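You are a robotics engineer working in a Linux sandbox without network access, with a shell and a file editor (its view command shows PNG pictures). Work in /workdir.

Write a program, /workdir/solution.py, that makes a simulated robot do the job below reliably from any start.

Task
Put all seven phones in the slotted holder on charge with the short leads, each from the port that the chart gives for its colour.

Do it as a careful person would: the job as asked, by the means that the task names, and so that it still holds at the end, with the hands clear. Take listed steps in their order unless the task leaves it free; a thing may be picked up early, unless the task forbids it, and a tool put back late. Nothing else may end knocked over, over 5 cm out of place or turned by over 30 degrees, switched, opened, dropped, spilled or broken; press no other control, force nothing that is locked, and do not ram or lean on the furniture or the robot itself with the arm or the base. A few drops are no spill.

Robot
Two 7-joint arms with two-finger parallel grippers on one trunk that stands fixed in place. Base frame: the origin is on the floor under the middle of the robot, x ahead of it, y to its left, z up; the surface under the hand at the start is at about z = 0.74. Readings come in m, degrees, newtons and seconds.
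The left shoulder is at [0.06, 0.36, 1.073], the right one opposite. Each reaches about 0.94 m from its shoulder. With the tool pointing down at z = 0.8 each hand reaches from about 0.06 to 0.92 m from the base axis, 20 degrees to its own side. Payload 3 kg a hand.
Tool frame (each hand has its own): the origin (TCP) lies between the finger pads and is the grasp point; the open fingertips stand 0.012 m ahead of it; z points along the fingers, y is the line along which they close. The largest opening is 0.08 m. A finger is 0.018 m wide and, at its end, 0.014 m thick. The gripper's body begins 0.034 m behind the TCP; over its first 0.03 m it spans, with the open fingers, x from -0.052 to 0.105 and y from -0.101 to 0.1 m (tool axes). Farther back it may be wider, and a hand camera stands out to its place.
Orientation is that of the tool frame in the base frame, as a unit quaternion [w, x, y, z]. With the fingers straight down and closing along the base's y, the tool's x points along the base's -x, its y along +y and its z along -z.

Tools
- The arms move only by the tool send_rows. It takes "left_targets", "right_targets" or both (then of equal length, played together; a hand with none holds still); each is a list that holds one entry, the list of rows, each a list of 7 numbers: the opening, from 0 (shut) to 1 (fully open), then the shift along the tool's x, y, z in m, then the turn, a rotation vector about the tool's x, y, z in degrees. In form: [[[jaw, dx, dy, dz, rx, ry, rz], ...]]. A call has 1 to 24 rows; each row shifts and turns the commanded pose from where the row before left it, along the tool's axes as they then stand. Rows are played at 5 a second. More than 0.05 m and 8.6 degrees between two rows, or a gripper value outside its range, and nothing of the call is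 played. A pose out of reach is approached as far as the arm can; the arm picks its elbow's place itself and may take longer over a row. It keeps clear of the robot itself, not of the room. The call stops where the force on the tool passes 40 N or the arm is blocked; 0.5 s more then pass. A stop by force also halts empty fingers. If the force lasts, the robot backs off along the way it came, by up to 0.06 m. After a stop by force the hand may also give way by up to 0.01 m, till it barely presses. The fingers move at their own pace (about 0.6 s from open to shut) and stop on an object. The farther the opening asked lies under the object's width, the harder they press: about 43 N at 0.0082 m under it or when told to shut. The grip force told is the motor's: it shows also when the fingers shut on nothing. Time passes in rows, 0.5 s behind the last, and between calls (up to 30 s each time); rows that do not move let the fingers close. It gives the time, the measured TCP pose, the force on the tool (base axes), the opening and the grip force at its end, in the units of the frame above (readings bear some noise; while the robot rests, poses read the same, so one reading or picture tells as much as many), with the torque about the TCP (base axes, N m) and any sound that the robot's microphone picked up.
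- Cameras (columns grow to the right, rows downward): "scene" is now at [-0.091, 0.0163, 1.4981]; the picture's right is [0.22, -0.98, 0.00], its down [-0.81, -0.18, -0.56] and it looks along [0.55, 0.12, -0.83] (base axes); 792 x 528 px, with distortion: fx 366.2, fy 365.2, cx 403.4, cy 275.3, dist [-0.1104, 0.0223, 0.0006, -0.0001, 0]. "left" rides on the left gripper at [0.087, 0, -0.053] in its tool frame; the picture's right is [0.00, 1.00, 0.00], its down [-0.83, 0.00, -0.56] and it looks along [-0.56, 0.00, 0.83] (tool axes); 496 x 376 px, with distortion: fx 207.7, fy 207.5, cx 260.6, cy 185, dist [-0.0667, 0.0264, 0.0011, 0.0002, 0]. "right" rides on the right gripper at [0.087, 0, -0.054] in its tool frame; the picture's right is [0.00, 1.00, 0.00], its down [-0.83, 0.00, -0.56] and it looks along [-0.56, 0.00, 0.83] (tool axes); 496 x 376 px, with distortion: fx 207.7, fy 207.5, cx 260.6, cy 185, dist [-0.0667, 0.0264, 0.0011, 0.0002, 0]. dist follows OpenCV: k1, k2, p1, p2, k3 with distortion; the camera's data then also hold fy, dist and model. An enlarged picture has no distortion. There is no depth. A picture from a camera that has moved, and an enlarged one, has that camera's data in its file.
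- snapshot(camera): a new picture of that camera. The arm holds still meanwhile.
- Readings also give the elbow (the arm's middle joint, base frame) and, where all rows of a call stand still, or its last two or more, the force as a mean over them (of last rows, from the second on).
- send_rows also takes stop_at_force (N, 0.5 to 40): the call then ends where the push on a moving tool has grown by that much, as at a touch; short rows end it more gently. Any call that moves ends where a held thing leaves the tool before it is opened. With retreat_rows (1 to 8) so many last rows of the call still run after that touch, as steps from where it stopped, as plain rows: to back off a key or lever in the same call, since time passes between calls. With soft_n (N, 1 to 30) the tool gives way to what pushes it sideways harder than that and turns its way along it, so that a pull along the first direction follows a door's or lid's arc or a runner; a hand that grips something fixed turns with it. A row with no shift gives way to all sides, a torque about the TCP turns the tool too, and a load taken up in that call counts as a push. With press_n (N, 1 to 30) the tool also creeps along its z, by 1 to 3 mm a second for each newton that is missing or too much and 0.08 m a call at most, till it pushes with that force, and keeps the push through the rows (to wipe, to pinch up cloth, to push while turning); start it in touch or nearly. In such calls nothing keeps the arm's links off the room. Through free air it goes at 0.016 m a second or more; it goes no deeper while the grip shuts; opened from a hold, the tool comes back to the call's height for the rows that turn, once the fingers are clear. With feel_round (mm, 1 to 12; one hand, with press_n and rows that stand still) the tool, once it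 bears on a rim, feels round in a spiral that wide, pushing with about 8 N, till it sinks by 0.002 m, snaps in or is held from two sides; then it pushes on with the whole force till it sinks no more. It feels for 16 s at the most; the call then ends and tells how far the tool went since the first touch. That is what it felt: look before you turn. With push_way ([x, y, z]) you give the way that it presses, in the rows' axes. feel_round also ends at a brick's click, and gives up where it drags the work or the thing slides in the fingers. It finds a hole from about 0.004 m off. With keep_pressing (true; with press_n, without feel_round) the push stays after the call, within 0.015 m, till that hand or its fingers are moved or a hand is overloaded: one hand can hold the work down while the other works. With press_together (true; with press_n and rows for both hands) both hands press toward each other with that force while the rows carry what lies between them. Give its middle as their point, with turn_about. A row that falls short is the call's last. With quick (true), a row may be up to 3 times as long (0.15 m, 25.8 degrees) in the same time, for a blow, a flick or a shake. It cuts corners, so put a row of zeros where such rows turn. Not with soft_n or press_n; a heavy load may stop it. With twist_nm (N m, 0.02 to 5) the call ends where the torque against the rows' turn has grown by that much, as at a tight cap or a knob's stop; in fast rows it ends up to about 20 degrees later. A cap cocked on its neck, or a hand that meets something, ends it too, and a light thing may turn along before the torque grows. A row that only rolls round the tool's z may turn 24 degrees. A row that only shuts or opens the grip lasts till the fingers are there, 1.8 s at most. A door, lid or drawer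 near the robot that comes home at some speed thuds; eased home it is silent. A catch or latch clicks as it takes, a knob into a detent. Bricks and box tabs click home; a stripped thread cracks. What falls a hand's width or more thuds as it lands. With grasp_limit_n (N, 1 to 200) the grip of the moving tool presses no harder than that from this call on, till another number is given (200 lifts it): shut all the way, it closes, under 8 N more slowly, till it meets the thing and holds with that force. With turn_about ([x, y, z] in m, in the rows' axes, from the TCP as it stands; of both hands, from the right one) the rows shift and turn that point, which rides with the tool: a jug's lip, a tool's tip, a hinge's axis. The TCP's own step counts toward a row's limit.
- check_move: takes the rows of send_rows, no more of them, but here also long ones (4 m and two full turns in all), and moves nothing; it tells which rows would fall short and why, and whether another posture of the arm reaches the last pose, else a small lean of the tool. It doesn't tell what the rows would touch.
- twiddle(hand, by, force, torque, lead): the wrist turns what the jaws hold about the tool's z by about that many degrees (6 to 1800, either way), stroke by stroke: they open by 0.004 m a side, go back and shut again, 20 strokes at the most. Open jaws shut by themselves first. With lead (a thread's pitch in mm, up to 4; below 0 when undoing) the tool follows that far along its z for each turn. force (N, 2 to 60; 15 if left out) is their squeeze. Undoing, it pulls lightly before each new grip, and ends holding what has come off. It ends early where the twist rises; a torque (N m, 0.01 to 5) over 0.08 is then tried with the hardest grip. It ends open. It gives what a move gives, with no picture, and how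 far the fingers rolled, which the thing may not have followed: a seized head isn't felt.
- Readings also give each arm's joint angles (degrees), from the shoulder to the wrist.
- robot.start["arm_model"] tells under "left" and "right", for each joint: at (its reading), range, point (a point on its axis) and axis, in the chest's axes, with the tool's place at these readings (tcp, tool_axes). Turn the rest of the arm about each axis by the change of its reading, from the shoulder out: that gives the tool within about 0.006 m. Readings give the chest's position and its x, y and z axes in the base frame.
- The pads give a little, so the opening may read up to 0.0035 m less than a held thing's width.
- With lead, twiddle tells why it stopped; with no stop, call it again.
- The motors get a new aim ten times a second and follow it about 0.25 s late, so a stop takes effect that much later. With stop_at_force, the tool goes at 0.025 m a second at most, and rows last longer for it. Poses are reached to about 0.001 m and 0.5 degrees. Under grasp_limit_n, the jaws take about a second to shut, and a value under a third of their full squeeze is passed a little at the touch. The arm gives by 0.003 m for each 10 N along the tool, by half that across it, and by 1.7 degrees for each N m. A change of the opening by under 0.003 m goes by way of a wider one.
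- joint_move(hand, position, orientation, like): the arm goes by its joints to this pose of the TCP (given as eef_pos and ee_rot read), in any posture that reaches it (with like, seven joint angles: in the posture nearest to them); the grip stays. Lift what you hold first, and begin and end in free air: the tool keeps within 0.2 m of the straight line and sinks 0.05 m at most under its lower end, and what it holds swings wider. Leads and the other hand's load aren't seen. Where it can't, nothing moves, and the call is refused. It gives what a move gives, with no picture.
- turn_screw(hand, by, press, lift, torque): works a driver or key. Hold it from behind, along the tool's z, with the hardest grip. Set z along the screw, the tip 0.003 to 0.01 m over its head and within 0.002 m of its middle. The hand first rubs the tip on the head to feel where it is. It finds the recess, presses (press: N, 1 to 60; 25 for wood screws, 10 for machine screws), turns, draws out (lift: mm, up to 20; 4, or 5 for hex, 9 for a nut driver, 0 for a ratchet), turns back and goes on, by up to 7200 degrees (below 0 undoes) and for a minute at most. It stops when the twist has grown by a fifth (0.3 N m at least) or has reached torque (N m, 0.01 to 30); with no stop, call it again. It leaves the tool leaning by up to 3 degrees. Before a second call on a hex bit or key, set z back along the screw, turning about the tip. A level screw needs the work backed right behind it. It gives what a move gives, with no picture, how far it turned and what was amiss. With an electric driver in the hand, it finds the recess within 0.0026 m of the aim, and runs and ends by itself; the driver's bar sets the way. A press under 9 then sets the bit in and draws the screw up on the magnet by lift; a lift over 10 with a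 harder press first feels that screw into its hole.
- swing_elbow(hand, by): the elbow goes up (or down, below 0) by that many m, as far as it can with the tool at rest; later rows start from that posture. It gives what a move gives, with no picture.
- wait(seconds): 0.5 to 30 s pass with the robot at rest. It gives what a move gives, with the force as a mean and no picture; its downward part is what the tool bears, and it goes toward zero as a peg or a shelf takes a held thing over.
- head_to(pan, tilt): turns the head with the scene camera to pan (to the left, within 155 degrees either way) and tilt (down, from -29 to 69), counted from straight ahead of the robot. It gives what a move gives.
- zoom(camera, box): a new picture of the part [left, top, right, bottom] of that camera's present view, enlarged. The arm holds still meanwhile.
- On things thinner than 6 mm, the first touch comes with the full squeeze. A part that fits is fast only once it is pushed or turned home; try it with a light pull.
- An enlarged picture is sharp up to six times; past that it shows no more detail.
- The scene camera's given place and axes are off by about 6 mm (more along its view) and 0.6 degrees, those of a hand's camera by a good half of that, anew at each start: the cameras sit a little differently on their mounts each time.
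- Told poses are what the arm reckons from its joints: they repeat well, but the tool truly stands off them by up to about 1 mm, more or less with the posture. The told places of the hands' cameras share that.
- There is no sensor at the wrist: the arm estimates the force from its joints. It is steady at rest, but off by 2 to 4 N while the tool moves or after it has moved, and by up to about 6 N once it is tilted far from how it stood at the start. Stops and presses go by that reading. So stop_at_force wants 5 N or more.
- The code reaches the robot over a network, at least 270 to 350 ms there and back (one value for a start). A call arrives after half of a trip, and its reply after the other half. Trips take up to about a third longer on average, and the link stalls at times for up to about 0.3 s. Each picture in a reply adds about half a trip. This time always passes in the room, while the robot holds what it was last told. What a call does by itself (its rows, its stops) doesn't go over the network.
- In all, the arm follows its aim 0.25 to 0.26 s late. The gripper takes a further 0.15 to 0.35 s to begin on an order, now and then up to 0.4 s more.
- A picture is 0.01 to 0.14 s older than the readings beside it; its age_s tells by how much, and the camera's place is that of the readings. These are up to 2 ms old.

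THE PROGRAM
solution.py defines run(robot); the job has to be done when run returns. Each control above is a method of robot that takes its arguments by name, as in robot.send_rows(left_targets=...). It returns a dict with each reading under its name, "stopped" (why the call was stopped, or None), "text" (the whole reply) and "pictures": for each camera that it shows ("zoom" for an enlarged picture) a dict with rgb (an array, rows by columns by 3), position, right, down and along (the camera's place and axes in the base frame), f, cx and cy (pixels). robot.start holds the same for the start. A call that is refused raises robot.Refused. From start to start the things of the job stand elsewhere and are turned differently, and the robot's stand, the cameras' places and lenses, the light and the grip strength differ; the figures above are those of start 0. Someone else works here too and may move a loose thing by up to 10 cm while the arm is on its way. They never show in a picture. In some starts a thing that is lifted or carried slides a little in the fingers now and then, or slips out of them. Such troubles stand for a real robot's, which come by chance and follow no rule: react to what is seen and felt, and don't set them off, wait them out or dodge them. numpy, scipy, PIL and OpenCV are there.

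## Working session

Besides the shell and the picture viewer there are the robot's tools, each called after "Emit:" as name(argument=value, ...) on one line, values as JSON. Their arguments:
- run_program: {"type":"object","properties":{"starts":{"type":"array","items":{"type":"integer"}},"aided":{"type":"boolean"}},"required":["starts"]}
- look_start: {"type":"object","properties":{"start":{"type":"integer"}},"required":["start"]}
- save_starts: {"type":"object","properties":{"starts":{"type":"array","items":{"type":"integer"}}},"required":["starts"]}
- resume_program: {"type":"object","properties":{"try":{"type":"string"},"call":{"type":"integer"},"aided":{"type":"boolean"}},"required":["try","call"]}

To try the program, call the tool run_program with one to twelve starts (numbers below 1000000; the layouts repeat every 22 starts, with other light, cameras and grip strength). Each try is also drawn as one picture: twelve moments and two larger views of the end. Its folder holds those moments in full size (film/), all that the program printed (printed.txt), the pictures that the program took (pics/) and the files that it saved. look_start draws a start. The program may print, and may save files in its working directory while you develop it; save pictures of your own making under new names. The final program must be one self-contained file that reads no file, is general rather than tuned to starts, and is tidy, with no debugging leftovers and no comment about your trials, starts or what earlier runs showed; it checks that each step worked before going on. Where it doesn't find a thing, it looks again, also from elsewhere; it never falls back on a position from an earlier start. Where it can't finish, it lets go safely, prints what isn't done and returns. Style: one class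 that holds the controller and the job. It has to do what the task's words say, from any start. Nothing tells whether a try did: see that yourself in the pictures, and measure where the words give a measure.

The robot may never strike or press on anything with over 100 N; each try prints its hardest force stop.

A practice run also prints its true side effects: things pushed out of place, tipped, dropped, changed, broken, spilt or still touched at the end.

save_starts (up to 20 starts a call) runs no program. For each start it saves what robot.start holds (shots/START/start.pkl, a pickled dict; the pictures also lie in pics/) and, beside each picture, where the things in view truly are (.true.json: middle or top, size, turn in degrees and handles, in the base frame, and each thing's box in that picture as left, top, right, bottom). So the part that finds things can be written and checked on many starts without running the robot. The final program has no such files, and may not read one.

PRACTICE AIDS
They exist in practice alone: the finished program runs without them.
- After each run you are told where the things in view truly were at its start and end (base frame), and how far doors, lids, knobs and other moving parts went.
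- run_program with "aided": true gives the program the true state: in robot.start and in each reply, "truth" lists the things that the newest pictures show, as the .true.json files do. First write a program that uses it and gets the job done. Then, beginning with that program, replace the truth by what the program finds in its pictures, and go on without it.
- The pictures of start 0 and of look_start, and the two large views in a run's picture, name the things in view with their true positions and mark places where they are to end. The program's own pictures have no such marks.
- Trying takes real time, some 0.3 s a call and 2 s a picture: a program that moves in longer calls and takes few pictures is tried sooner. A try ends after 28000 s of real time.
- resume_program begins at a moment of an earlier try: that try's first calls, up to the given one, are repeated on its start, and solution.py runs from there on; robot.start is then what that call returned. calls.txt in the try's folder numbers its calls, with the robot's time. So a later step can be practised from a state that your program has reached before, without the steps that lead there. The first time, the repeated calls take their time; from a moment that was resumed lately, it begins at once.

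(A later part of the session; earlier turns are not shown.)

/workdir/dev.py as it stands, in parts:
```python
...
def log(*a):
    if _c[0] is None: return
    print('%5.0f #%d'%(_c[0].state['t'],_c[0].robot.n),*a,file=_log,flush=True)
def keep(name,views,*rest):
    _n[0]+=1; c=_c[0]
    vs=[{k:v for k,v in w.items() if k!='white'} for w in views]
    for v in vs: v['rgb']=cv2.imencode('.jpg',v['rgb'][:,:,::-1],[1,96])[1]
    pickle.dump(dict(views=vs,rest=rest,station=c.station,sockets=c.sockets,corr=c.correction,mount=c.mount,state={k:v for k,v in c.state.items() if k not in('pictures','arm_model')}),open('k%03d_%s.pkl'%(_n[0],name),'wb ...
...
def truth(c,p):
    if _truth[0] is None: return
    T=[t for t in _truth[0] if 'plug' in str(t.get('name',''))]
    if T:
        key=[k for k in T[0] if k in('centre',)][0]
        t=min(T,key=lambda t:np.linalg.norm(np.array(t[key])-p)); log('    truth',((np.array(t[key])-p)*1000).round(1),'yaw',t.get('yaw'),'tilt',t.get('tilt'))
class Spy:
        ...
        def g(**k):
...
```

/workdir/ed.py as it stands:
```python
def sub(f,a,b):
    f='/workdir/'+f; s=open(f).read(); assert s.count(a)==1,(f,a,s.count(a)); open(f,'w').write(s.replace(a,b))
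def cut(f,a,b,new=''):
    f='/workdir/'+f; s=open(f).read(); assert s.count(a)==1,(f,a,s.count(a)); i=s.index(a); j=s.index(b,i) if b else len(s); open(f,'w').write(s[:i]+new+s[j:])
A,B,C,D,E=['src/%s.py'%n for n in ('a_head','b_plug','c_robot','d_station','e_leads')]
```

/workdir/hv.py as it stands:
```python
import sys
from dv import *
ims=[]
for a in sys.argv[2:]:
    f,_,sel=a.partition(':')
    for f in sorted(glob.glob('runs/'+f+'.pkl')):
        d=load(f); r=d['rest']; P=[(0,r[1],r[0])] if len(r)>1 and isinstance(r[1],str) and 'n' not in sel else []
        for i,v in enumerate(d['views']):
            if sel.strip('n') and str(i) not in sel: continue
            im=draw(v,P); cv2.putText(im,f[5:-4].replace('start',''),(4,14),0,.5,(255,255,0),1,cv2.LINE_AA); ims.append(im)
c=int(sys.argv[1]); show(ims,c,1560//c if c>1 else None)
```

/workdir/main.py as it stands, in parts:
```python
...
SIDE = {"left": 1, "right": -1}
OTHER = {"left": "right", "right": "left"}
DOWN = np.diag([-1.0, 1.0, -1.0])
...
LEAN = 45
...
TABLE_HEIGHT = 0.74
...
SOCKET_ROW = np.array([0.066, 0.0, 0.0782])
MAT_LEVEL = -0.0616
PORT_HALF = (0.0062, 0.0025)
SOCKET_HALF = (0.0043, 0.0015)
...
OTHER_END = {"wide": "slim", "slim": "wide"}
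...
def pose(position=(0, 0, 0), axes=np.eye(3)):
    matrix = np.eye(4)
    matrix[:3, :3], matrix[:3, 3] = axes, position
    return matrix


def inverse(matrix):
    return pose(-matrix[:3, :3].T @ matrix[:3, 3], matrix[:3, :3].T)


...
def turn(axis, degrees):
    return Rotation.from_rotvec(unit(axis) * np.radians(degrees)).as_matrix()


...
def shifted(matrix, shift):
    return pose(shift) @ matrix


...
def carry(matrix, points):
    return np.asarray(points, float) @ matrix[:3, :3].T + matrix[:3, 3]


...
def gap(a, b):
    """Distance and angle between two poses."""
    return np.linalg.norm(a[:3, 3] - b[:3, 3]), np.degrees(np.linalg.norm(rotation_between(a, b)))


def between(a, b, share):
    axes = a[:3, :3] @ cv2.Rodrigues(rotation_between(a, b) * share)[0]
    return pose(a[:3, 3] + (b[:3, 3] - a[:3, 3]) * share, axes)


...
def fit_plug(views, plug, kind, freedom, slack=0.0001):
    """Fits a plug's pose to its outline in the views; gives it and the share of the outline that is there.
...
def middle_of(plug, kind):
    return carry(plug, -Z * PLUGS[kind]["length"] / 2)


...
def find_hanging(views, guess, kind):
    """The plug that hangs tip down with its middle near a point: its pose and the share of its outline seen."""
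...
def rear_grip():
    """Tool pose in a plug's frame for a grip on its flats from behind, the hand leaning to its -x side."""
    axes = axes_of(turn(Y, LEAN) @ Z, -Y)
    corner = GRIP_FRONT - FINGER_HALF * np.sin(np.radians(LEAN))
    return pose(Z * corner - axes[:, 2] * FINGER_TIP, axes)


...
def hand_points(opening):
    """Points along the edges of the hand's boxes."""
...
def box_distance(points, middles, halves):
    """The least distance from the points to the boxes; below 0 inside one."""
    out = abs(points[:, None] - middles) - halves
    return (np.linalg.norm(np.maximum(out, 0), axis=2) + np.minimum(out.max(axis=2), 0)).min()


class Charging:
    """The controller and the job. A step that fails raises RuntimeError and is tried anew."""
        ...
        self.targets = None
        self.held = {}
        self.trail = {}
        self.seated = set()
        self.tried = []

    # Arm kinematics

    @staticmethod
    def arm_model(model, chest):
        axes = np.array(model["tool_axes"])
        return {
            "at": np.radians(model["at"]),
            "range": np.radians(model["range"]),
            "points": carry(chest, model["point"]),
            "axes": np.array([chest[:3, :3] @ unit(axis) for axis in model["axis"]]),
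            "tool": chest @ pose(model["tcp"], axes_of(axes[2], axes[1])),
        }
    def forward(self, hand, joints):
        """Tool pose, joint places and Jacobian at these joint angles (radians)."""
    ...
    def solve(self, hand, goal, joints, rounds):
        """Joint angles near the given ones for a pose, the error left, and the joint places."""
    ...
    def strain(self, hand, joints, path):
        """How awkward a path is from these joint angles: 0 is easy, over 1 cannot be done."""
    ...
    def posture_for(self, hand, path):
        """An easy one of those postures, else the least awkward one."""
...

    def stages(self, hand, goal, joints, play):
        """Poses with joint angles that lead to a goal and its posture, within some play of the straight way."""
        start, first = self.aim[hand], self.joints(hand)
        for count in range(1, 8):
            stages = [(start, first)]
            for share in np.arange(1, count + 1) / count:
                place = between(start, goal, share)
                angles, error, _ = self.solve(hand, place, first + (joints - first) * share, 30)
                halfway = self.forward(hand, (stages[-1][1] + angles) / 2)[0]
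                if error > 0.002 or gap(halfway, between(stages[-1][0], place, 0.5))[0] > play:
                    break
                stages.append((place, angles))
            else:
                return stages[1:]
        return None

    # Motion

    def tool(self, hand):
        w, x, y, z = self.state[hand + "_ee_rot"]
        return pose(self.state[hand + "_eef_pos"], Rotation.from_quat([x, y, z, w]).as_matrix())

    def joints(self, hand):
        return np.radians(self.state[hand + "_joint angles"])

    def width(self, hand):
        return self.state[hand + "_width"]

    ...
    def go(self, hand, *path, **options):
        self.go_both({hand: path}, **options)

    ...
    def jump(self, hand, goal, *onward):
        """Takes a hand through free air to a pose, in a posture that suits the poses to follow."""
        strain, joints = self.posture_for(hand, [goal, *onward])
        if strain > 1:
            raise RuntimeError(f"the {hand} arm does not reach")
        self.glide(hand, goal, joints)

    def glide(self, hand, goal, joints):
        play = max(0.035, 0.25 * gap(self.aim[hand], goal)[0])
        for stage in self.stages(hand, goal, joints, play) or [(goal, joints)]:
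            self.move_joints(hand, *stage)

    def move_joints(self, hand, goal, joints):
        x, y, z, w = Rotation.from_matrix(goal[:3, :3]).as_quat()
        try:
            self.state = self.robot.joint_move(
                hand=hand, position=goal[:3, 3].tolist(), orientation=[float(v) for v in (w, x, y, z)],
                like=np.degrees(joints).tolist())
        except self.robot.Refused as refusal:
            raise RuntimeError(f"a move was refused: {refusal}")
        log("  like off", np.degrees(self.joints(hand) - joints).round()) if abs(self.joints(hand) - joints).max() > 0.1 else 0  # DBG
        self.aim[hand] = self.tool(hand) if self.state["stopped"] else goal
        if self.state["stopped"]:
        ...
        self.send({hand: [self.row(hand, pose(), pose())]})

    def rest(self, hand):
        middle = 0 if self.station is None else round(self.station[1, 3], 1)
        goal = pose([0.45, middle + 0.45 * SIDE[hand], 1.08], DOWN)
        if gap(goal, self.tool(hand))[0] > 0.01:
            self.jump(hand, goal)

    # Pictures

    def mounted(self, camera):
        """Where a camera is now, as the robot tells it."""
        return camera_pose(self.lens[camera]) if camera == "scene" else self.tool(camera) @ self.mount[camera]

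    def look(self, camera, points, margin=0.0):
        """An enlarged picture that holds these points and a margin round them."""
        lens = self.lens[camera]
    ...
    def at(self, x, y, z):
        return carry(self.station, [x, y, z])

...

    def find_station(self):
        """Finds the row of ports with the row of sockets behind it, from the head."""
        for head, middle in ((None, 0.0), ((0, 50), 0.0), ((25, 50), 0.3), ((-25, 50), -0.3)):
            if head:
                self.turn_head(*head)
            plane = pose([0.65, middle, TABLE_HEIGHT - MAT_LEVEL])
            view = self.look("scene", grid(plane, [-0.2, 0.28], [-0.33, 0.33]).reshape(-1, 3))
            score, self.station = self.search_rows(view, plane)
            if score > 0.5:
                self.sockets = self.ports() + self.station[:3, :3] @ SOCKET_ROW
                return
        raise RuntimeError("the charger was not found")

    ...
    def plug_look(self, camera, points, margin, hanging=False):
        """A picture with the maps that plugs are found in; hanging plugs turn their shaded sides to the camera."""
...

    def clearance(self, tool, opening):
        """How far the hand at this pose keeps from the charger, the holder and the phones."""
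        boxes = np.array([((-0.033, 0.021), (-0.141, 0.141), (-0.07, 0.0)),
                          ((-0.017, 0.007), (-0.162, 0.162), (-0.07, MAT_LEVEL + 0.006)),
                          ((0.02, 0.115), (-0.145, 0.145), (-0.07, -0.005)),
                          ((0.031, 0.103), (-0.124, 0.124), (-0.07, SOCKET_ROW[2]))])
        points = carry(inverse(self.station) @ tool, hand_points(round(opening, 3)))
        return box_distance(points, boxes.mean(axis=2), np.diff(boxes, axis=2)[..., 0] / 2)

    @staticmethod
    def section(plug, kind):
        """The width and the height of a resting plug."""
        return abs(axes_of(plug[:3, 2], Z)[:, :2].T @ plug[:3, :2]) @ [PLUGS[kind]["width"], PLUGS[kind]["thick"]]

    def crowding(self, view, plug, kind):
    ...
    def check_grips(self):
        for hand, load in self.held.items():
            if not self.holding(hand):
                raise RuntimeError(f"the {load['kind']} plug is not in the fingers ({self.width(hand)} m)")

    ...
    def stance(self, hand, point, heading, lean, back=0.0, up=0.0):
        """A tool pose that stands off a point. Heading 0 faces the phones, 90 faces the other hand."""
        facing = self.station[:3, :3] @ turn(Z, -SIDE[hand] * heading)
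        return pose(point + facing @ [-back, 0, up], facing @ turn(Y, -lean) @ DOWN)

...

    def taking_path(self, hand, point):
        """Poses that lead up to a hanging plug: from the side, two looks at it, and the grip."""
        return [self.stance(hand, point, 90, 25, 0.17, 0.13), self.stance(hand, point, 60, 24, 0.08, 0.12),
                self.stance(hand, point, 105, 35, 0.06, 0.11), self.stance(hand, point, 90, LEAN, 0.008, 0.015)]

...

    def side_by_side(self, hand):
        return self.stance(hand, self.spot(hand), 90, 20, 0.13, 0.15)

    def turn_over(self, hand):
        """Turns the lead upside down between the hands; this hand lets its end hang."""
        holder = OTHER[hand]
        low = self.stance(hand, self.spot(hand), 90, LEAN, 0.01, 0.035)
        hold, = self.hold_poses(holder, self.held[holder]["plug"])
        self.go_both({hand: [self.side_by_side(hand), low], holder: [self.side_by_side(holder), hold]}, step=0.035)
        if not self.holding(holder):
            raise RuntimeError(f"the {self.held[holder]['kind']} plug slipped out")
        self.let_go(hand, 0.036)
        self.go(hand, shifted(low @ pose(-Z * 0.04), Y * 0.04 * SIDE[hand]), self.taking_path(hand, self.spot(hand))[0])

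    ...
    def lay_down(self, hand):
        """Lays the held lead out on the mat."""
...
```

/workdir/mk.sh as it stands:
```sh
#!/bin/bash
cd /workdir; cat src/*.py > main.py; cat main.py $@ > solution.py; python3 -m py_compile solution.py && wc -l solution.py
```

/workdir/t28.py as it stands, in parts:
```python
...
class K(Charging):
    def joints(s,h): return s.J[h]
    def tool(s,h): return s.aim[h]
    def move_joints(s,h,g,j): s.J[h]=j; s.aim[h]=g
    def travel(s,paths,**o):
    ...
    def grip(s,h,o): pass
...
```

View /workdir/start0/pics/000_scene.png

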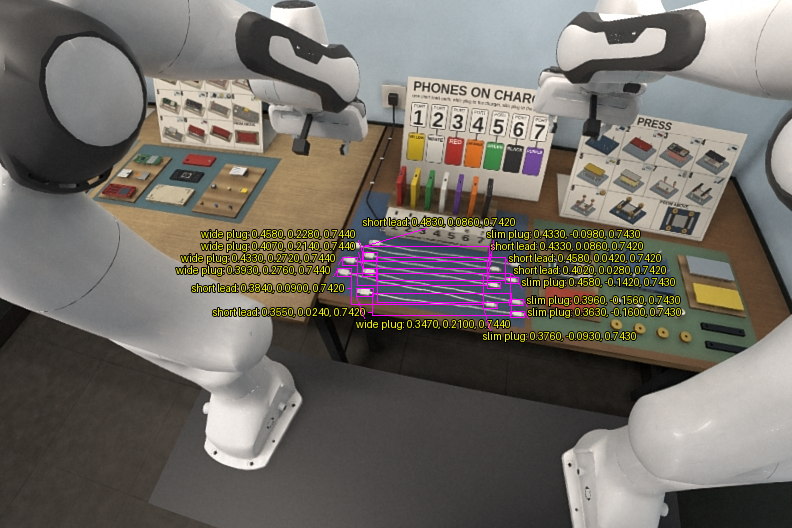

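```bash
cd /workdir && python3 hv.py 4 '016_start13/k00[36]*hang' '016_start13/k01[18]*hang' '016_start13/k03[45]*hover:n' && cat runs/016_start13/moves.txt | sed -n 28,100p | cut -c1-200
```

```text
43 84.3 send_ l n4 p[0.542, 0.058, 0.926] q[24, 11, 10, 135, 35, 15, -60] F[-2.3, -2.9, -0.6] w0.0360  
47 89.6 send_ l n6 p[0.6, 0.041, 0.915] q[-23, 36, 51, 115, 12, 38, -94] F[-3.5, -0.9, -0.9] w0.0360  
49 92.3 send_ l n3 p[0.582, 0.028, 0.829] q[-28, 52, 57, 124, 23, 9, -99] F[-3.5, -0.9, -2.2] w0.0360  
50 94.0 send_ l n4 p[0.584, -0.006, 0.82] q[-22, 55, 54, 119, 23, 8, -97] F[-3.5, -2.7, -2.4] w0.0360  
51 95.5 send_ l n1 p[0.584, -0.006, 0.82] q[-22, 55, 54, 120, 23, 8, -97] F[-3.6, -2.7, -2.5] w0.0070  
54 101.4 send_ l n18 p[0.582, 0.097, 1.13] q[-16, 6, 44, 104, -4, 71, -60] F[0.1, -1.8, -0.1] w0.0070 r n18 p[0.583, 0.039, 0.841] q[-3, 42, 40, 113, 52, 18, -114] F[-1.2, -0.4, 1.3] w0.0109  
55 102.9 send_ r n1 p[0.583, 0.04, 0.841] q[-4, 42, 41, 113, 52, 19, -114] F[-0.4, -0.3, 0.8] w0.0357  
56 104.8 send_ r n5 p[0.583, -0.12, 0.935] q[-8, 14, 29, 127, 29, 36, -94] F[-1.0, 0.3, 0.5] w0.0357  
57 106.6 send_ r n4 p[0.542, -0.02, 0.926] q[13, 14, 23, 133, 21, 13, -46] F[1.3, 1.2, 1.1] w0.0357  
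61 111.1 send_ r n6 p[0.588, -0.006, 0.922] q[-8, 30, 39, 114, 26, 39, -100] F[0.1, 1.4, 0.7] w0.0357  
63 115.0 send_ l n10 p[0.558, 0.086, 1.13] q[-13, 2, 42, 108, -1, 70, -14] F[-1.2, -0.9, 1.7] w0.0070  
64 118.9 wait  
65 121.0 send_ r n6 p[0.544, -0.02, 0.926] q[12, 14, 24, 132, 21, 13, -46] F[0.3, -0.1, 0.9] w0.0357  
69 125.5 send_ r n6 p[0.59, -0.009, 0.922] q[-8, 30, 38, 113, 27, 39, -101] F[0.5, 1.6, 1.4] w0.0357  
71 128.4 send_ l n5 p[0.553, 0.076, 1.13] q[-12, 2, 42, 108, -2, 70, 9] F[-0.1, -3.2, -1.5] w0.0070  FAR
75 131.8 send_ r n1 p[0.589, -0.009, 0.922] q[-8, 29, 38, 113, 27, 39, -101] F[0.2, 1.4, 0.1] w0.0476  
76 133.3 send_ r n3 p[0.576, -0.031, 1.004] q[-14, 17, 41, 116, 32, 49, -100] F[1.6, 0.9, 0.0] w0.0476  
77 136.8 joint r n0 p[0.45, -0.35, 1.08] q[5, -28, -4, 146, -2, 62, 3] F[0.4, -0.2, 0.8] w0.0476  
78 139.7 send_ l n9 p[0.584, 0.096, 1.13] q[-13, 6, 42, 104, -4, 72, -60] F[-1.1, -2.8, 1.2] w0.0070  
79 143.3 joint r n0 p[0.583, -0.121, 0.936] q[47, 14, -27, 125, 47, 43, -105] F[-0.7, 0.7, 0.8] w0.0476  
80 144.9 send_ r n4 p[0.544, -0.021, 0.926] q[61, 15, -24, 130, 48, 20, -64] F[0.7, -1.1, -0.9] w0.0357  
84 149.7 send_ r n6 p[0.598, -0.009, 0.919] q[42, 27, -17, 109, 56, 53, -117] F[-0.8, 0.6, 1.1] w0.0357  
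86 152.8 send_ r n6 p[0.567, 0.006, 0.833] q[40, 31, -9, 119, 108, 36, -128] F[1.8, -1.3, -0.1] w0.0357  
87 154.4 send_ r n3 p[0.579, 0.039, 0.825] q[42, 35, -8, 113, 107, 35, -125] F[1.5, 1.5, 0.8] w0.0357  
88 156.1 send_ r n1 p[0.58, 0.039, 0.825] q[42, 35, -8, 112, 107, 35, -125] F[0.0, 0.6, 0.9] w0.0056  
91 160.6 send_ l n12 p[0.673, 0.217, 0.98] q[-26, 22, 38, 110, 8, 49, -85] F[-2.5, -0.6, -1.7] w0.0070 r n12 p[0.655, 0.027, 1.016] q[62, 28, -34, 98, 26, 46, -28] F[0.9, 0.2, 1.0] w0.0056  
92 162.8 send_ r n6 p[0.655, 0.026, 1.016] q[68, 37, -44, 86, 25, 63, 20] F[0.1, 1.1, 0.8] w0.0056  
93 164.8 joint r n0 p[0.67, 0.026, 0.995] q[52, 27, -20, 101, -10, 33, 42] F[0.8, -0.7, 0.4] w0.0056  
94 167.1 joint r n0 p[0.685, 0.027, 0.975] q[47, 29, -18, 104, -59, 18, 87] F[-0.8, -0.8, 0.6] w0.0056  
95 168.9 send_ r n4 p[0.775, 0.027, 0.922] q[38, 46, -13, 84, -50, 16, 77] F[0.3, -0.9, 0.4] w0.0056  
98 171.1 send_ r n1 p[0.775, 0.027, 0.916] q[38, 47, -14, 84, -50, 16, 77] F[-0.2, -0.7, 0.4] w0.0056  
99 173.7 send_ r n8 p[0.776, 0.028, 0.906] q[39, 48, -14, 84, -51, 15, 79] F[-1.1, -0.4, 7.0] w0.0056  heard: snap 
100 175.9 send_ r n1 p[0.775, 0.028, 0.906] q[39, 48, -14, 84, -51, 15, 79] F[0.8, 0.0, -0.5] w0.0154  
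101 177.3 send_ r n3 p[0.686, 0.026, 0.981] q[48, 29, -19, 104, -57, 18, 85] F[1.6, -0.1, -0.5] w0.0154  
102 179.6 joint r n0 p[0.671, 0.027, 0.995] q[52, 27, -20, 101, -10, 33, 42] F[-0.5, 0.5, 0.0] w0.0154  
103 181.4 joint r n0 p[0.655, 0.027, 1.016] q[66, 36, -43, 86, 24, 63, 20] F[0.9, 0.9, -0.3] w0.0154  
104 182.7 send_ r n2 p[0.635, -0.023, 1.065] q[70, 25, -47, 95, 18, 63, 20] F[1.1, -0.9, 0.6] w0.0154  
105 185.7 joint r n0 p[0.45, -0.35, 1.081] q[6, -28, -4, 146, -2, 63, 3] F[0.5, 0.4, 0.9] w0.0154  
106 189.1 send_ l n12 p[0.62, -0.05, 0.927] q[26, 33, 12, 96, -13, 49, 45] F[-1.4, -2.1, 0.0] w0.0070  
107 190.8 joint l n0 p[0.635, -0.05, 0.908] q[39, 32, -3, 105, -30, 26, 62] F[-4.0, -4.0, -0.5] w0.0070  
108 192.8 joint l n0 p[0.649, -0.05, 0.887] q[63, 40, -33, 105, -62, 10, 102] F[-1.5, -2.9, -1.9] w0.0070  
109 194.3 send_ l n3 p[0.709, -0.05, 0.846] q[54, 50, -27, 92, -56, 9, 95] F[-4.2, -2.1, 0.2] w0.0070  
112 196.5 send_ l n1 p[0.709, -0.05, 0.841] q[54, 51, -28, 92, -56, 9, 96] F[-2.7, -2.0, 0.9] w0.0070  
113 198.5 send_ l n9 p[0.71, -0.05, 0.837] q[54, 52, -28, 92, -56, 9, 96] F[-2.0, -2.0, 2.6] w0.0070 stopped in row 6 (left hand): the force on the tool changed by as much as was asked; the commanded 
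114 204.8 send_ l n3 p[0.712, -0.048, 0.828] q[55, 54, -30, 91, -56, 7, 98] F[-0.6, -3.6, -1.4] w0.0070 stopped in row 3 (left hand): it sank and bears again, or is held from two sides; the commanded 
115 206.2 send_ l n1 p[0.712, -0.048, 0.829] q[54, 53, -29, 91, -56, 7, 98] F[-1.0, -3.1, -1.3] w0.0157  
116 207.8 send_ l n3 p[0.65, -0.049, 0.898] q[63, 38, -33, 106, -59, 10, 99] F[-0.9, -3.0, -0.8] w0.0157  
117 209.8 joint l n0 p[0.634, -0.05, 0.908] q[40, 31, -4, 105, -29, 26, 62] F[-2.6, -1.9, 0.6] w0.0157  
118 211.5 joint l n0 p[0.62, -0.049, 0.927] q[27, 32, 12, 96, -12, 49, 44] F[-0.7, -3.8, -0.1] w0.0157  
119 212.9 send_ l n2 p[0.599, 0.0, 0.977] q[23, 21, 12, 106, -9, 49, 40] F[-1.9, -3.4, -0.8] w0.0157  
120 216.2 joint l n0 p[0.451, 0.549, 1.08] q[-5, -21, -19, 138, -8, 62, -20] F[-0.5, -1.6, -1.3] w0.0157  
124 225.3 joint l n0 p[0.519, 0.231, 0.828] q[21, 18, -1, 135, -34, 40, -43] F[-0.7, -0.3, 0.0] w0.0157  
125 228.0 send_ l n1 p[0.518, 0.231, 0.828] q[21, 18, -1, 135, -34, 40, -43] F[-1.2, -0.5, 0.0] w0.0500  
127 230.2 send_ l n3 p[0.518, 0.257, 0.789] q[1, 21, 9, 142, -11, 18, -68] F[-0.9, -2.2, -1.3] w0.0500  
129 232.7 send_ l n4 p[0.518, 0.257, 0.764] q[3, 26, 8, 140, -13, 14, -67] F[-0.4, -1.8, -2.5] w0.0238  
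130 234.1 send_ l n3 p[0.518, 0.258, 0.754] q[3, 27, 7, 140, -14, 13, -67] F[-0.4, -2.5, -1.8] w0.0238  
131 235.4 send_ l n1 p[0.518, 0.258, 0.754] q[3, 27, 7, 140, -14, 13, -67] F[-0.8, -2.7, -1.3] w0.0150  
132 237.1 send_ l n4 p[0.517, 0.258, 0.874] q[-3, 8, 15, 144, -4, 29, -74] F[-2.3, -2.0, -1.2] w0.0147  
133 240.6 send_ l n12 p[0.639, 0.049, 1.151] q[5, 20, 28, 82, -9, 80, -146] F[0.0, -0.6, -0.2] w0.0147  
134 244.3 joint r n0 p[0.583, -0.121, 0.936] q[47, 15, -27, 125, 47, 43, -105] F[0.3, 0.6, -0.1] w0.0154  
135 246.6 send_ r n4 p[0.543, -0.02, 0.927] q[61, 15, -24, 130, 48, 20, -64] F[0.5, 0.0, 0.2] w0.0353  
139 252.3 send_ r n6 p[0.637, 0.036, 0.931] q[7, 35, 25, 97, 29, 46, -98] F[1.1, 0.3, 1.3] w0.0353  
141 257.4 wait  
142 259.4 send_ r n6 p[0.543, -0.02, 0.927] q[22, 14, 14, 132, 29, 14, -51] F[0.3, 1.3, 0.2] w0.0353  
146 263.9 send_ r n6 p[0.588, -0.011, 0.918] q[2, 27, 27, 113, 35, 41, -106] F[-1.2, 0.0, 0.5] w0.0353  
148 269.8 send_ l n7 p[0.639, 0.015, 1.152] q[-13, 78, 116, 72, -86, 118, -149] F[0.0, -1.7, 0.5] w0.0147  
149 273.7 wait  
150 275.9 send_ r n6 p[0.543, -0.021, 0.926] q[22, 14, 15, 132, 27, 14, -50] F[-0.9, 0.4, 0.4] w0.0353  
154 280.8 send_ r n6 p[0.598, -0.01, 0.918] q[-4, 30, 34, 111, 29, 41, -102] F[0.3, 0.0, -0.1] w0.0353  
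156 284.3 send_ l n8 p[0.647, 0.056, 1.151] q[-19, 79, 117, 76, -85, 118, -112] F[-3.0, -3.1, -1.4] w0.0147  
157 288.1 wait  
158 290.2 send_ r n6 p[0.543, -0.02, 0.926] q[16, 14, 20, 133, 24, 13, -48] F[0.3, 0.3, 1.0] w0.0353  
162 294.9 send_ r n6 p[0.6, -0.01, 0.918] q[-5, 30, 35, 111, 28, 41, -101] F[-0.8, -0.5, 0.7] w0.0353  
```

View /workdir/viz/a.png

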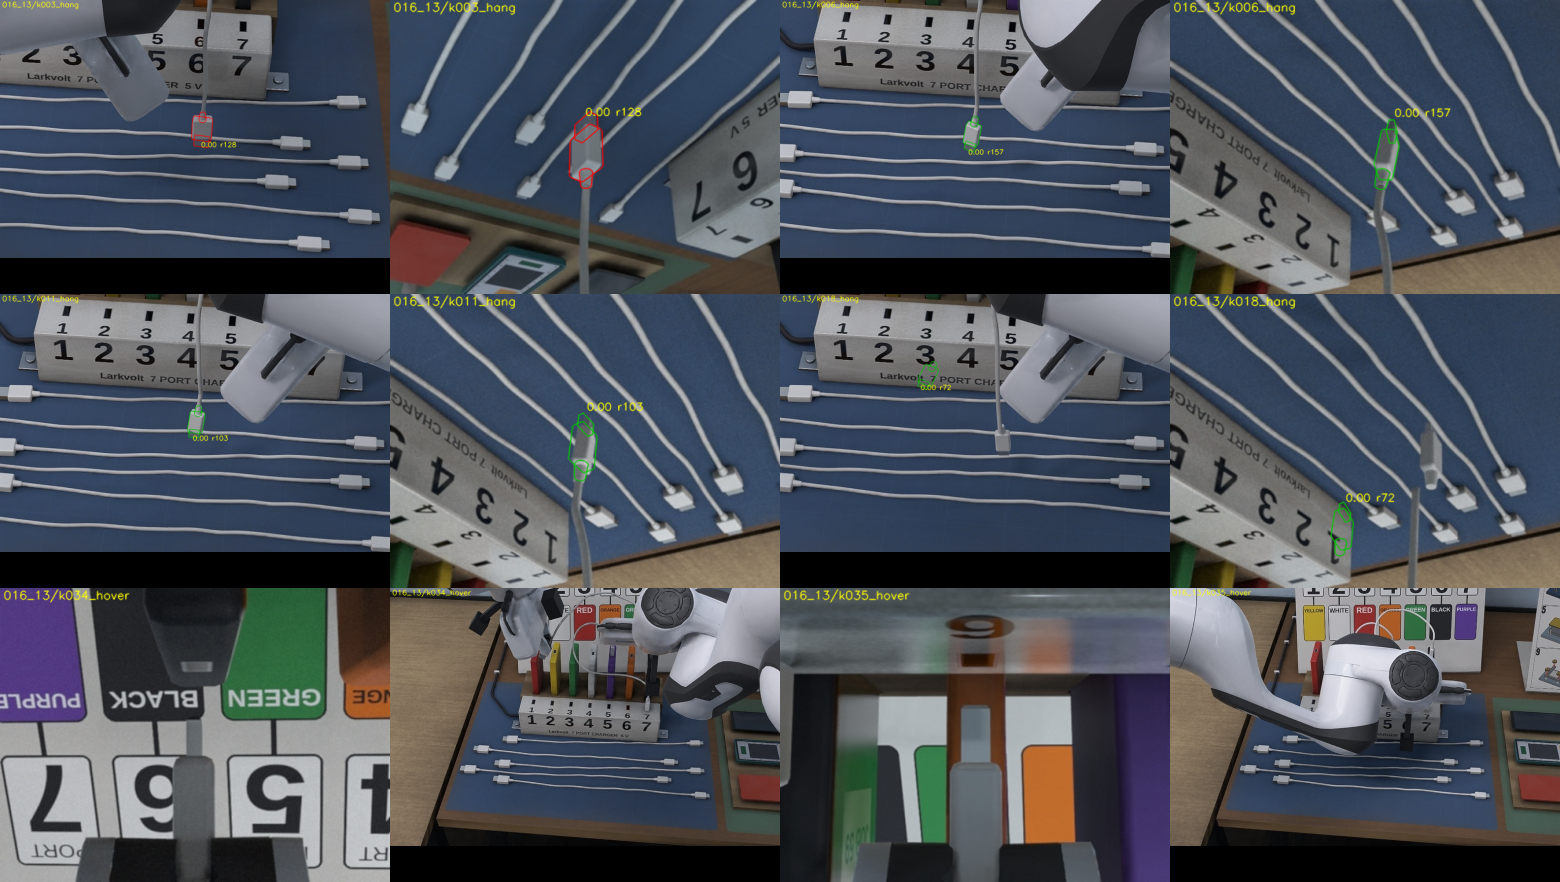

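```bash
cd /workdir && cat > p1.py <<'EOF'
from ed import *
cut(E,'    def taking_path(self, hand, point):','    def side_by_side(self, hand):','''    def taking_path(self, hand):
        """Poses that lead up to a plug at the spot: from the side, the look at it, and the grip."""
        stances = ((90, 25, 0.17, 0.13), (60, 24, 0.08, 0.12), (90, LEAN, 0.008, 0.015))
        return [self.stance(hand, self.spot(hand), *stance) for stance in stances]

    def measure_hanging(self, hand, kind):
        """The pose of the plug that hangs still near the spot, its -x side to the hand; None if there is none."""
        spot, before = self.spot(hand), pose()
        for attempt in range(6):
            self.state = self.robot.wait(seconds=1.5 if attempt else 3)
            self.check_grips()
            views = [self.plug_look(camera, spot, 0.065, True) for camera in (OTHER[hand], "scene", hand)]
            plug, share = find_hanging(views, spot, kind)
            if plug[1, 0] * SIDE[hand] > 0:
                plug = plug @ pose(axes=turn(Z, 180))
            log("  hang", hand, kind, "%.2f" % share, np.round(fit_plug(views, plug, kind, (0.001,) * 6, 0.0012) and np.array(fit_plug.last[0]) * 100), (middle_of(plug, kind) - spot) * 1000, "tilt", np.degrees(plug[:2, 2]).round(), "twist %.0f" % np.degrees(np.arcsin(plug[0, 0])))  # DBG
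            keep("hang", views, plug, kind, spot)  # DBG
            truth(self, middle_of(plug, kind))  # DBG
            distance, angle = gap(plug, before)
            if distance < 0.003 and angle < 15 and share > 0.6 - 0.03 * attempt:
                return plug
            before = plug
        return None

    def take_hanging(self, hand):
        """Takes the plug that hangs from the other hand by its flats, ready to be plugged in."""
        holder = OTHER[hand]
        kind = OTHER_END[self.held[holder]["kind"]]
        path = self.taking_path(hand) + [self.side_by_side(hand)]
        self.opening[hand] = 0.036
        if self.strain(hand, self.joints(hand), path) > 0.6 or gap(self.aim[hand], path[0])[0] > 0.1:
            self.jump(hand, *path)
        self.go(hand, path[1])
        for attempt in range(4):
            plug = self.measure_hanging(hand, kind)
            if plug is None:
                break
            grasp = plug @ rear_grip()
            way = [shifted(grasp, -plug[:3, 0] * 0.035 + Z * 0.01), grasp]
            twist = np.degrees(np.arcsin(plug[:3, 0] @ self.station[:3, 0])) * SIDE[hand]
            if (abs(twist) < 32 + 8 * attempt and min(map(self.headroom, way)) > 0.006
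                    and self.strain(hand, self.joints(hand), way + path[-1:]) < 0.95):
                self.go(hand, way[0])
                self.go(hand, grasp, step=0.012)
                self.grip(hand, 0)
                log("  taken", self.width(hand))  # DBG
                self.held[hand] = {"kind": kind, "plug": inverse(rear_grip()), "ready": True}
                self.check_grips()
                return
            move = pose(self.spot(hand) + Z * 0.005 * attempt, turn(Z, -twist)) @ pose(-middle_of(plug, kind))
            goals = [between(self.aim[holder], move @ self.aim[holder], share) for share in (1, 0.6, 0.3, 0)]
            goal = min(goals, key=lambda goal: max(0.9, self.strain(holder, self.joints(holder), [goal])))
            log("  shift holder", gap(goal, self.aim[holder]), [round(self.headroom(w), 3) for w in way])  # DBG
            self.go(holder, goal, step=0.01, swing=4)
        self.go(hand, path[0])
        self.rest(hand)
        self.lay_down(holder)
        raise RuntimeError(f"the hanging {kind} plug could not be taken")

''')
sub(E,'self.taking_path(hand, self.spot(hand))[0])','self.taking_path(hand)[0])')
cut(E,'    def clearance(self, tool, opening):','    @staticmethod\n    def section')
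sub(D,'    def find_station(self):','''    def clearance(self, tool, opening):
        """How far the hand at this pose keeps from the charger, the holder and the phones."""
        points = carry(inverse(self.station) @ tool, hand_points(round(opening, 3)))
        return box_distance(points, STATION_BOXES.mean(axis=2), np.diff(STATION_BOXES, axis=2)[..., 0] / 2)

    def headroom(self, tool):
        """How far a hand keeps from the table, and from the station with the leads that arch over it."""
        points = carry(tool, hand_points(0.036))
        if self.station is None:
            return points[:, 2].min() - TABLE_HEIGHT - 0.2
        arches = box_distance(carry(inverse(self.station), points), np.array([[0.1, 0, 0.07]]), [0.1, 0.14, 0.13])
        return min(points[:, 2].min() - self.at(0, 0, MAT_LEVEL)[2], arches, self.clearance(tool, 0.036))

    def find_station(self):''')
sub(A,'PORT_HALF =','''STATION_BOXES = np.array([((-0.033, 0.021), (-0.141, 0.141), (-0.07, 0.0)),
                          ((-0.017, 0.007), (-0.162, 0.162), (-0.07, MAT_LEVEL + 0.006)),
                          ((0.02, 0.115), (-0.145, 0.145), (-0.07, -0.005)),
                          ((0.031, 0.103), (-0.124, 0.124), (-0.07, SOCKET_ROW[2]))])
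PORT_HALF =''')
cut(C,'    def stages(self, hand, goal, joints, play):','    # Motion','''    def stages(self, hand, goal, joints, play):
        """Poses with joint angles that lead to a goal and its posture, within some play of the straight way."""
        start, first = self.aim[hand], self.joints(hand)
        least = min(self.headroom(start), self.headroom(goal), 0.06) - 0.02
        for count in range(1, 9):
            stages = [(start, first)]
            for share in np.arange(1, count + 1) / count:
                place = between(start, goal, share)
                angles, error, _ = self.solve(hand, place, first + (joints - first) * share, 30)
                passed = [self.forward(hand, step)[0] for step in np.linspace(stages[-1][1], angles, 7)]
                if (error > 0.002 or gap(passed[3], between(stages[-1][0], place, 0.5))[0] > play
                        or min(map(self.headroom, passed)) < least):
                    break
                stages.append((place, angles))
            else:
                return stages[1:]
        return None

''')
cut(C,'    def glide(self, hand, goal, joints):','    def move_joints','''    def glide(self, hand, goal, joints):
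        """Takes a hand to a pose and a posture; where no low way is safe, it goes by a place high on its side."""
        stages = self.stages(hand, goal, joints, max(0.035, 0.25 * gap(self.aim[hand], goal)[0]))
        if not stages:
            log("  glide by a high place", hand)  # DBG
            if self.aim[hand][2, 3] < 1.0:
                self.travel({hand: [shifted(self.aim[hand], [-0.02, 0.08 * SIDE[hand], 1.05 - self.aim[hand][2, 3]])]})
            high = self.resting(hand)
            for place, posture in ((high, self.posture_for(hand, [high])[1]), (goal, joints)):
                for stage in self.stages(hand, place, posture, 0.2) or [(place, posture)]:
                    self.move_joints(hand, *stage)
        for stage in stages or []:
            self.move_joints(hand, *stage)

''')
cut(C,'    def rest(self, hand):','    # Pictures','''    def resting(self, hand):
        """The place where a hand waits, out of the head's view."""
        middle = 0 if self.station is None else round(self.station[1, 3], 1)
        return pose([0.45, middle + 0.45 * SIDE[hand], 1.08], DOWN)

    def rest(self, hand):
        if gap(self.resting(hand), self.tool(hand))[0] > 0.01:
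            self.jump(hand, self.resting(hand))

''')
EOF
python3 p1.py && ./mk.sh dev.py && cat t28.py
```

```text
1460 solution.py
# dry run of the choreography with a kinematic stand-in
from dv import *
import main,time,sys
LOG=[]
main.log=lambda *a:LOG.append(' '.join(map(str,a))); main.keep=lambda *a:0
class K(Charging):
    def joints(s,h): return s.J[h]
    def tool(s,h): return s.aim[h]
    def move_joints(s,h,g,j): s.J[h]=j; s.aim[h]=g
    def travel(s,paths,**o):
        for h,p in paths.items():
            st=s.strain(h,s.J[h],list(p)); 
            if st>.7: LOG.append('%s:%s%.2f'%(s.tag,h[0],st))
            here=s.aim[h]
            for g in p:
                n=steps_between(here,g,.04,8)
                for k in range(n): s.J[h]=s.solve(h,between(here,g,(k+1)/n),s.J[h],8)[0]
                here=g
            s.aim[h]=here
        return True
    def stages(s,h,g,j,p):
        o=Charging.stages(s,h,g,j,p)
        if p>.031 and (not o or len(o)>2): LOG.append('jump:%s%s'%(s.tag,o and len(o)))
        return o
    def grip(s,h,o): pass
    def holding(s,h): return True
    def wide_look(s): return 0
K.aim={}
def make(xy):
    c=K.__new__(K); b=Charging(R); c.__dict__.update(b.__dict__); c.J={h:b.joints(h) for h in HANDS}
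    c.station=pose([*xy,0.802]); c.sockets=c.ports()+SOCKET_ROW; c.targets=c.sockets[[1,3,0,5,2,6,4]]; return c
def take(c,h,kind):
    c.tag='take'; path=c.taking_path(h,c.spot(h))+[c.side_by_side(h)]
    if c.strain(h,c.J[h],path)>.6 or gap(c.aim[h],path[0])[0]>.1: c.jump(h,*path)
    c.go(h,*path[1:4]); c.held[h]={'kind':kind,'plug':inverse(rear_grip()),'ready':True}
def ph(c,h,port):
    c.tag='in'+c.held[h]['kind'][0]; front,far,near,above,seated=c.way_in(h,port,c.held[h]['kind']); c.bring(h,front); c.trail[h]=c.bring(h,far,seated); c.go(h,near,above,seated,seated@pose(-Z*.04),shifted(far,Z*.01)); del c.held[h]; c.back_out(h); c.tag='rest'
    c.rest(h)
K.push_home=ph
for xy in ((0.568,0.115),(0.568,0.065),(0.568,-0.085),(0.618,-0.035),(0.718,0.065),(0.718,-0.085)):
    c=make(xy); c.tag=''; print(xy)
    for n,port in enumerate(range(6,-1,-1)):
        LOG.clear(); c.held={}
        for h in HANDS: c.rest(h)
        sh={(h,k):c.share_cost(port,h,k) for h in HANDS for k in PLUGS}; opts=[]
        for (h,k),s in sh.items():
            sd=1 if k=='wide' else -1; plug=c.mat()@lying(k,np.array([-.22+.03*n,.19*sd,0]),90*sd); path=c.pick_path(h,plug,k)
            for hold in c.hold_poses(h,inverse(path[1])@plug): opts.append((s+max(.4,c.posture_for(h,path+[hold])[0]),h,k,plug,path+[hold]))
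        cost,h,k,plug,path=min(opts,key=lambda o:o[0])
        try:
            c.tag='pick'; c.jump(h,*path); c.go(h,*path[1:3]); c.held[h]={'kind':k,'plug':inverse(path[1])@plug,'ready':False}
            c.tag='hang'; c.hang(h); take(c,OTHER[h],OTHER_END[k]); c.tag='over'; c.turn_over(h); take(c,h,k); c.tag='front'; c.plug_slim(port); c.push_home(list(c.held)[0],port)
        except RuntimeError as e: LOG.append('ERR %s %s'%(c.tag,e))
        print('  ',port+1,h[0],k,'%.2f/%.2f'%(cost,sh[h,k]),*[l.strip().replace('bring ','b').replace('stages ','S') for l in LOG],sep=' ')
```

```bash
cd /workdir && python3 - <<'EOF'
from ed import *
sub(D,'np.array([[0.1, 0, 0.07]]), [0.1, 0.14, 0.13])','np.array([[0.09, 0, 0.07]]), [0.1, 0.13, 0.13])')
s=open('t28.py').read().replace("c.taking_path(h,c.spot(h))","c.taking_path(h)").replace("*path[1:4]","*path[1:3]")
open('t28.py','w').write(s)
EOF
./mk.sh dev.py && time python3 t28.py
```

```text
1460 solution.py
(0.568, 0.115)
   7 r slim 2.29/1.89 jump:takeNone glide by a high place left jump:takeNone glide by a high place right bright 0.69 S2 bleft 0.86 S2 inw:l0.77
   6 l wide 2.01/1.61 jump:pickNone glide by a high place left jump:pick4 jump:takeNone glide by a high place right bright 0.67 S2 jump:restNone glide by a high place right bleft 0.84 S2 inw:l0.75
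   5 l wide 2.20/1.80 jump:pick3 jump:takeNone glide by a high place right bright 0.67 S2 bleft 0.82 S2 inw:l0.72 jump:restNone glide by a high place left
   4 l wide 1.88/1.48 jump:takeNone glide by a high place right jump:takeNone glide by a high place left bright 0.69 S2 bleft 0.78 S2 jump:restNone glide by a high place left
   3 l wide 2.05/1.65 jump:takeNone glide by a high place right jump:takeNone glide by a high place left bright 0.57 S2 bleft 0.73 S2 jump:restNone glide by a high place left
   2 l wide 1.80/1.40 jump:takeNone glide by a high place right jump:takeNone glide by a high place left bright 0.66 S3 bleft 0.68 S2 jump:restNone glide by a high place left jump:rest5
   1 l wide 1.80/1.40 jump:takeNone glide by a high place right jump:takeNone glide by a high place left bright 0.63 S2 bleft 0.61 S1 jump:restNone glide by a high place left jump:rest4
(0.568, 0.065)
   7 r slim 2.30/1.90 jump:takeNone glide by a high place left jump:takeNone glide by a high place right bright 0.68 S2 jump:rest3 bleft 0.87 S2 inw:l0.77
   6 l wide 2.04/1.64 jump:pick3 jump:takeNone glide by a high place right bright 0.64 S2 jump:restNone glide by a high place right bleft 0.86 S2 inw:l0.77
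   5 l wide 2.27/1.87 jump:pick3 jump:takeNone glide by a high place right bright 0.69 S3 bleft 0.85 S2 inw:l0.76
   4 l wide 1.97/1.57 jump:takeNone glide by a high place right jump:takeNone glide by a high place left bright 0.67 S2 jump:restNone glide by a high place right bleft 0.83 S2 inw:l0.73 jump:restNone glide by a high place left
   3 l wide 2.16/1.76 jump:takeNone glide by a high place right jump:takeNone glide by a high place left bright 0.65 S2 bleft 0.79 S2 inw:l0.70 jump:restNone glide by a high place left
   2 l wide 1.82/1.42 jump:takeNone glide by a high place right jump:takeNone glide by a high place left bright 0.69 S2 bleft 0.75 S2 jump:restNone glide by a high place left
   1 l wide 1.80/1.40 jump:takeNone glide by a high place right jump:takeNone glide by a high place left bright 0.67 S2 bleft 0.70 S2 jump:restNone glide by a high place left jump:rest6
(0.568, -0.085)
   7 l wide 2.17/1.77 jump:takeNone glide by a high place right jump:takeNone glide by a high place left bright 0.56 S2 jump:restNone glide by a high place right jump:rest3 bleft 0.80 S2 inw:l0.71
   6 l wide 1.98/1.58 jump:takeNone glide by a high place right jump:takeNone glide by a high place left bright 0.44 S2 jump:restNone glide by a high place right jump:rest3 bleft 0.83 S2 inw:l0.74
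   5 l wide 2.27/1.87 jump:takeNone glide by a high place right jump:takeNone glide by a high place left bright 0.65 S2 jump:restNone glide by a high place right jump:restNone bleft 0.85 S2 inw:l0.76
   4 l wide 2.04/1.64 jump:takeNone glide by a high place right jump:takeNone glide by a high place left bright 0.50 S2 jump:restNone glide by a high place right jump:rest3 bleft 0.86 S2 inw:l0.77
   3 l wide 2.30/1.90 jump:takeNone glide by a high place right jump:takeNone glide by a high place left bright 0.68 S2 jump:rest3 bleft 0.87 S2 inw:l0.77
   2 l wide 2.04/1.64 jump:takeNone glide by a high place right jump:takeNone glide by a high place left bright 0.61 S2 jump:restNone glide by a high place right jump:restNone bleft 0.86 S2 inw:l0.77 jump:rest3
   1 l wide 2.02/1.62 jump:takeNone glide by a high place right jump:takeNone glide by a high place left bright 0.67 S2 jump:restNone glide by a high place right jump:restNone bleft 0.85 S2 inw:l0.76 jump:restNone glide by a high place left
(0.618, -0.035)
   7 l wide 2.10/1.70 bright 0.58 S4 bleft 0.78 S3
   6 l wide 1.82/1.42 bright 0.54 S4 bleft 0.77 S3
   5 l wide 2.09/1.69 bright 0.61 S3 bleft 0.78 S3
   4 l wide 1.84/1.44 bright 0.56 S4 bleft 0.80 S4
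   3 l wide 2.07/1.67 bright 0.63 1 bleft 0.77 S3
   2 l wide 1.80/1.40 bright 0.61 S4 bleft 0.78 S4
   1 l wide 1.80/1.40 bright 0.59 S2 bleft 0.75 S4
(0.718, 0.065)
   7 l wide 2.05/1.65
   6 l wide 1.80/1.40
   5 l wide 2.05/1.65 bleft 0.70 S3
   4 l wide 1.80/1.40 bleft 0.68 3
   3 l wide 2.05/1.65 bright 0.82 1 ins:r0.82 bright 0.70 1 ins:r0.72 bleft 0.68 S3
   2 l wide 1.80/1.40 bleft 0.66 S3
   1 l wide 1.80/1.40 bleft 0.63 S3
(0.718, -0.085)
   7 l wide 2.05/1.65 bright 0.43 S3
   6 l wide 1.80/1.40 bright 0.40 S3
   5 l wide 2.05/1.65
   4 l wide 1.80/1.40 bright 0.41 S3
   3 l wide 2.05/1.65 bleft 0.61 1
   2 l wide 1.80/1.40 bright 0.36 S2 bleft 0.63 3
   1 l wide 1.80/1.40 bleft 0.70 S3
real	0m48.882s
user	0m48.942s
sys	0m0.064s
```

```bash
cd /workdir && cat > t40.py <<'EOF'
exec(open('t28.py').read().split('for xy in')[0])
def stages(s,h,g,j,p):
    o=Charging.stages(s,h,g,j,p)
    if not o:
        a=s.J[h]; P=[s.forward(h,q)[0] for q in np.linspace(a,j,11)]
        print('   NONE',s.tag,h,'play %.2f'%p,np.degrees(a).round(),np.degrees(j).round(),s.aim[h][:3,3].round(2),g[:3,3].round(2))
        print('      room',np.round([s.headroom(t) for t in P],2),'dev',np.round([gap(t,between(s.aim[h],g,i/10))[0] for i,t in enumerate(P)],2))
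    return o
K.stages=stages
src=open('t28.py').read(); src='for xy in'+src.split('for xy in')[1]
exec(src.replace("((0.568,0.115),(0.568,0.065),(0.568,-0.085),(0.618,-0.035),(0.718,0.065),(0.718,-0.085))","((0.568,0.065),)").replace('range(6,-1,-1)','(6,5,3)'))
EOF
python3 t40.py
```

```text
(0.568, 0.065)
   NONE take left play 0.10 [ -6. -21. -19. 139.  -7.  62. -20.] [-81.  74.  92. 151. -70.  53. -25.] [0.45 0.55 1.08] [0.43 0.16 0.94]
      room [ 0.29  0.25  0.18  0.11  0.05  0.   -0.02 -0.01  0.02  0.04  0.02] dev [0.   0.06 0.13 0.18 0.23 0.26 0.26 0.24 0.19 0.11 0.  ]
   NONE take right play 0.04 [  32.   -7.   -2.  152.   46.   30. -100.] [-73.  74.  91. 149. -72.  53. -19.] [ 0.43 -0.12  0.94] [ 0.43 -0.12  0.94]
      room [ 0.05  0.07  0.06  0.01 -0.01 -0.03 -0.02  0.01  0.05  0.07  0.05] dev [0.   0.07 0.14 0.19 0.23 0.25 0.24 0.22 0.17 0.1  0.  ]
   NONE ins right play 0.03 [-28.  32.  78. 115. -40.  61.  68.] [ 148.  -69.  -89.  128. -117.   85.  102.] [0.51 0.03 1.02] [0.54 0.03 0.98]
      room [0.04 0.04 0.03 0.1  0.19 0.27 0.3  0.29 0.22 0.1  0.01] dev [0.   0.02 0.03 0.12 0.24 0.34 0.4  0.4  0.34 0.2  0.  ]
   NONE inw left play 0.03 [-17.  34.  66. 120. -46.  51.  76.] [ 155.  -75.  -97.  129. -127.   88.  109.] [ 0.47 -0.05  0.93] [ 0.5  -0.05  0.89]
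      room [0.04 0.04 0.04 0.08 0.18 0.25 0.27 0.24 0.15 0.04 0.04] dev [0.   0.03 0.09 0.2  0.32 0.42 0.47 0.46 0.37 0.21 0.  ]
   7 r slim 2.30/1.90 glide by a high place left glide by a high place right bright 0.68 S2 bleft 0.87 S2 inw:l0.77
   NONE take right play 0.07 [  6. -28.  -4. 146.  -2.  63.   3.] [-73.  74.  91. 149. -72.  53. -19.] [ 0.45 -0.35  1.08] [ 0.43 -0.12  0.94]
      room [0.23 0.21 0.18 0.12 0.07 0.03 0.   0.01 0.04 0.08 0.05] dev [0.   0.06 0.13 0.18 0.22 0.25 0.25 0.23 0.18 0.11 0.  ]
   NONE rest right play 0.06 [-71.  32. 110. 130. -38.  64.  59.] [  6. -28.  -4. 146.  -2.  63.   3.] [ 0.49 -0.1   1.07] [ 0.45 -0.35  1.08]
      room [0.08 0.05 0.05 0.05 0.06 0.08 0.1  0.13 0.17 0.2  0.23] dev [0.   0.07 0.12 0.14 0.15 0.14 0.13 0.1  0.06 0.03 0.  ]
   NONE inw left play 0.03 [-25.  31.  70. 126. -46.  49.  74.] [ 148.  -74.  -97.  135. -127.   86.  109.] [ 0.47 -0.01  0.93] [ 0.5  -0.01  0.89]
      room [0.04 0.04 0.03 0.05 0.14 0.21 0.23 0.21 0.13 0.03 0.04] dev [0.   0.03 0.08 0.17 0.28 0.38 0.43 0.43 0.35 0.2  0.  ]
   6 l wide 2.04/1.64 glide by a high place right bright 0.64 S2 glide by a high place right bleft 0.86 S2 inw:l0.77
   NONE take right play 0.07 [  6. -28.  -4. 146.  -2.  63.   3.] [-73.  74.  91. 149. -72.  53. -19.] [ 0.45 -0.35  1.08] [ 0.43 -0.12  0.94]
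      room [0.23 0.21 0.18 0.12 0.07 0.03 0.   0.01 0.04 0.08 0.05] dev [0.   0.06 0.13 0.18 0.22 0.25 0.25 0.23 0.18 0.11 0.  ]
   NONE ins right play 0.03 [-38.  29.  84. 120. -39.  59.  65.] [ 141.  -68.  -87.  133. -117.   82.  101.] [ 0.51 -0.01  1.02] [ 0.54 -0.01  0.98]
      room [0.04 0.03 0.03 0.06 0.15 0.23 0.27 0.27 0.2  0.1  0.01] dev [0.   0.03 0.03 0.1  0.2  0.3  0.36 0.37 0.31 0.19 0.  ]
   NONE rest right play 0.07 [-62.  29. 105. 126. -35.  63.  61.] [  6. -28.  -4. 146.  -2.  63.   3.] [ 0.49 -0.06  1.07] [ 0.45 -0.35  1.08]
      room [0.08 0.05 0.03 0.04 0.05 0.06 0.09 0.13 0.16 0.2  0.23] dev [0.   0.06 0.1  0.13 0.13 0.13 0.11 0.08 0.06 0.03 0.  ]
   NONE inw left play 0.03 [-45.  27.  81. 136. -45.  44.  68.] [ 134.  -71.  -96.  144. -129.   81.  107.] [0.47 0.06 0.93] [0.5  0.06 0.89]
      room [0.04 0.04 0.03 0.01 0.06 0.14 0.17 0.15 0.1  0.02 0.04] dev [0.   0.05 0.08 0.14 0.23 0.31 0.37 0.37 0.31 0.18 0.  ]
   NONE rest left play 0.11 [-74.  29. 107. 143. -41.  50.  63.] [ -6. -21. -19. 139.  -7.  62. -20.] [0.45 0.12 0.98] [0.45 0.55 1.08]
      room [0.07 0.05 0.03 0.02 0.03 0.06 0.1  0.15 0.2  0.24 0.29] dev [0.   0.06 0.1  0.13 0.14 0.13 0.12 0.09 0.06 0.03 0.  ]
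   4 l wide 1.97/1.57 glide by a high place right bright 0.67 S2 glide by a high place right bleft 0.83 S2 inw:l0.73 glide by a high place left
```

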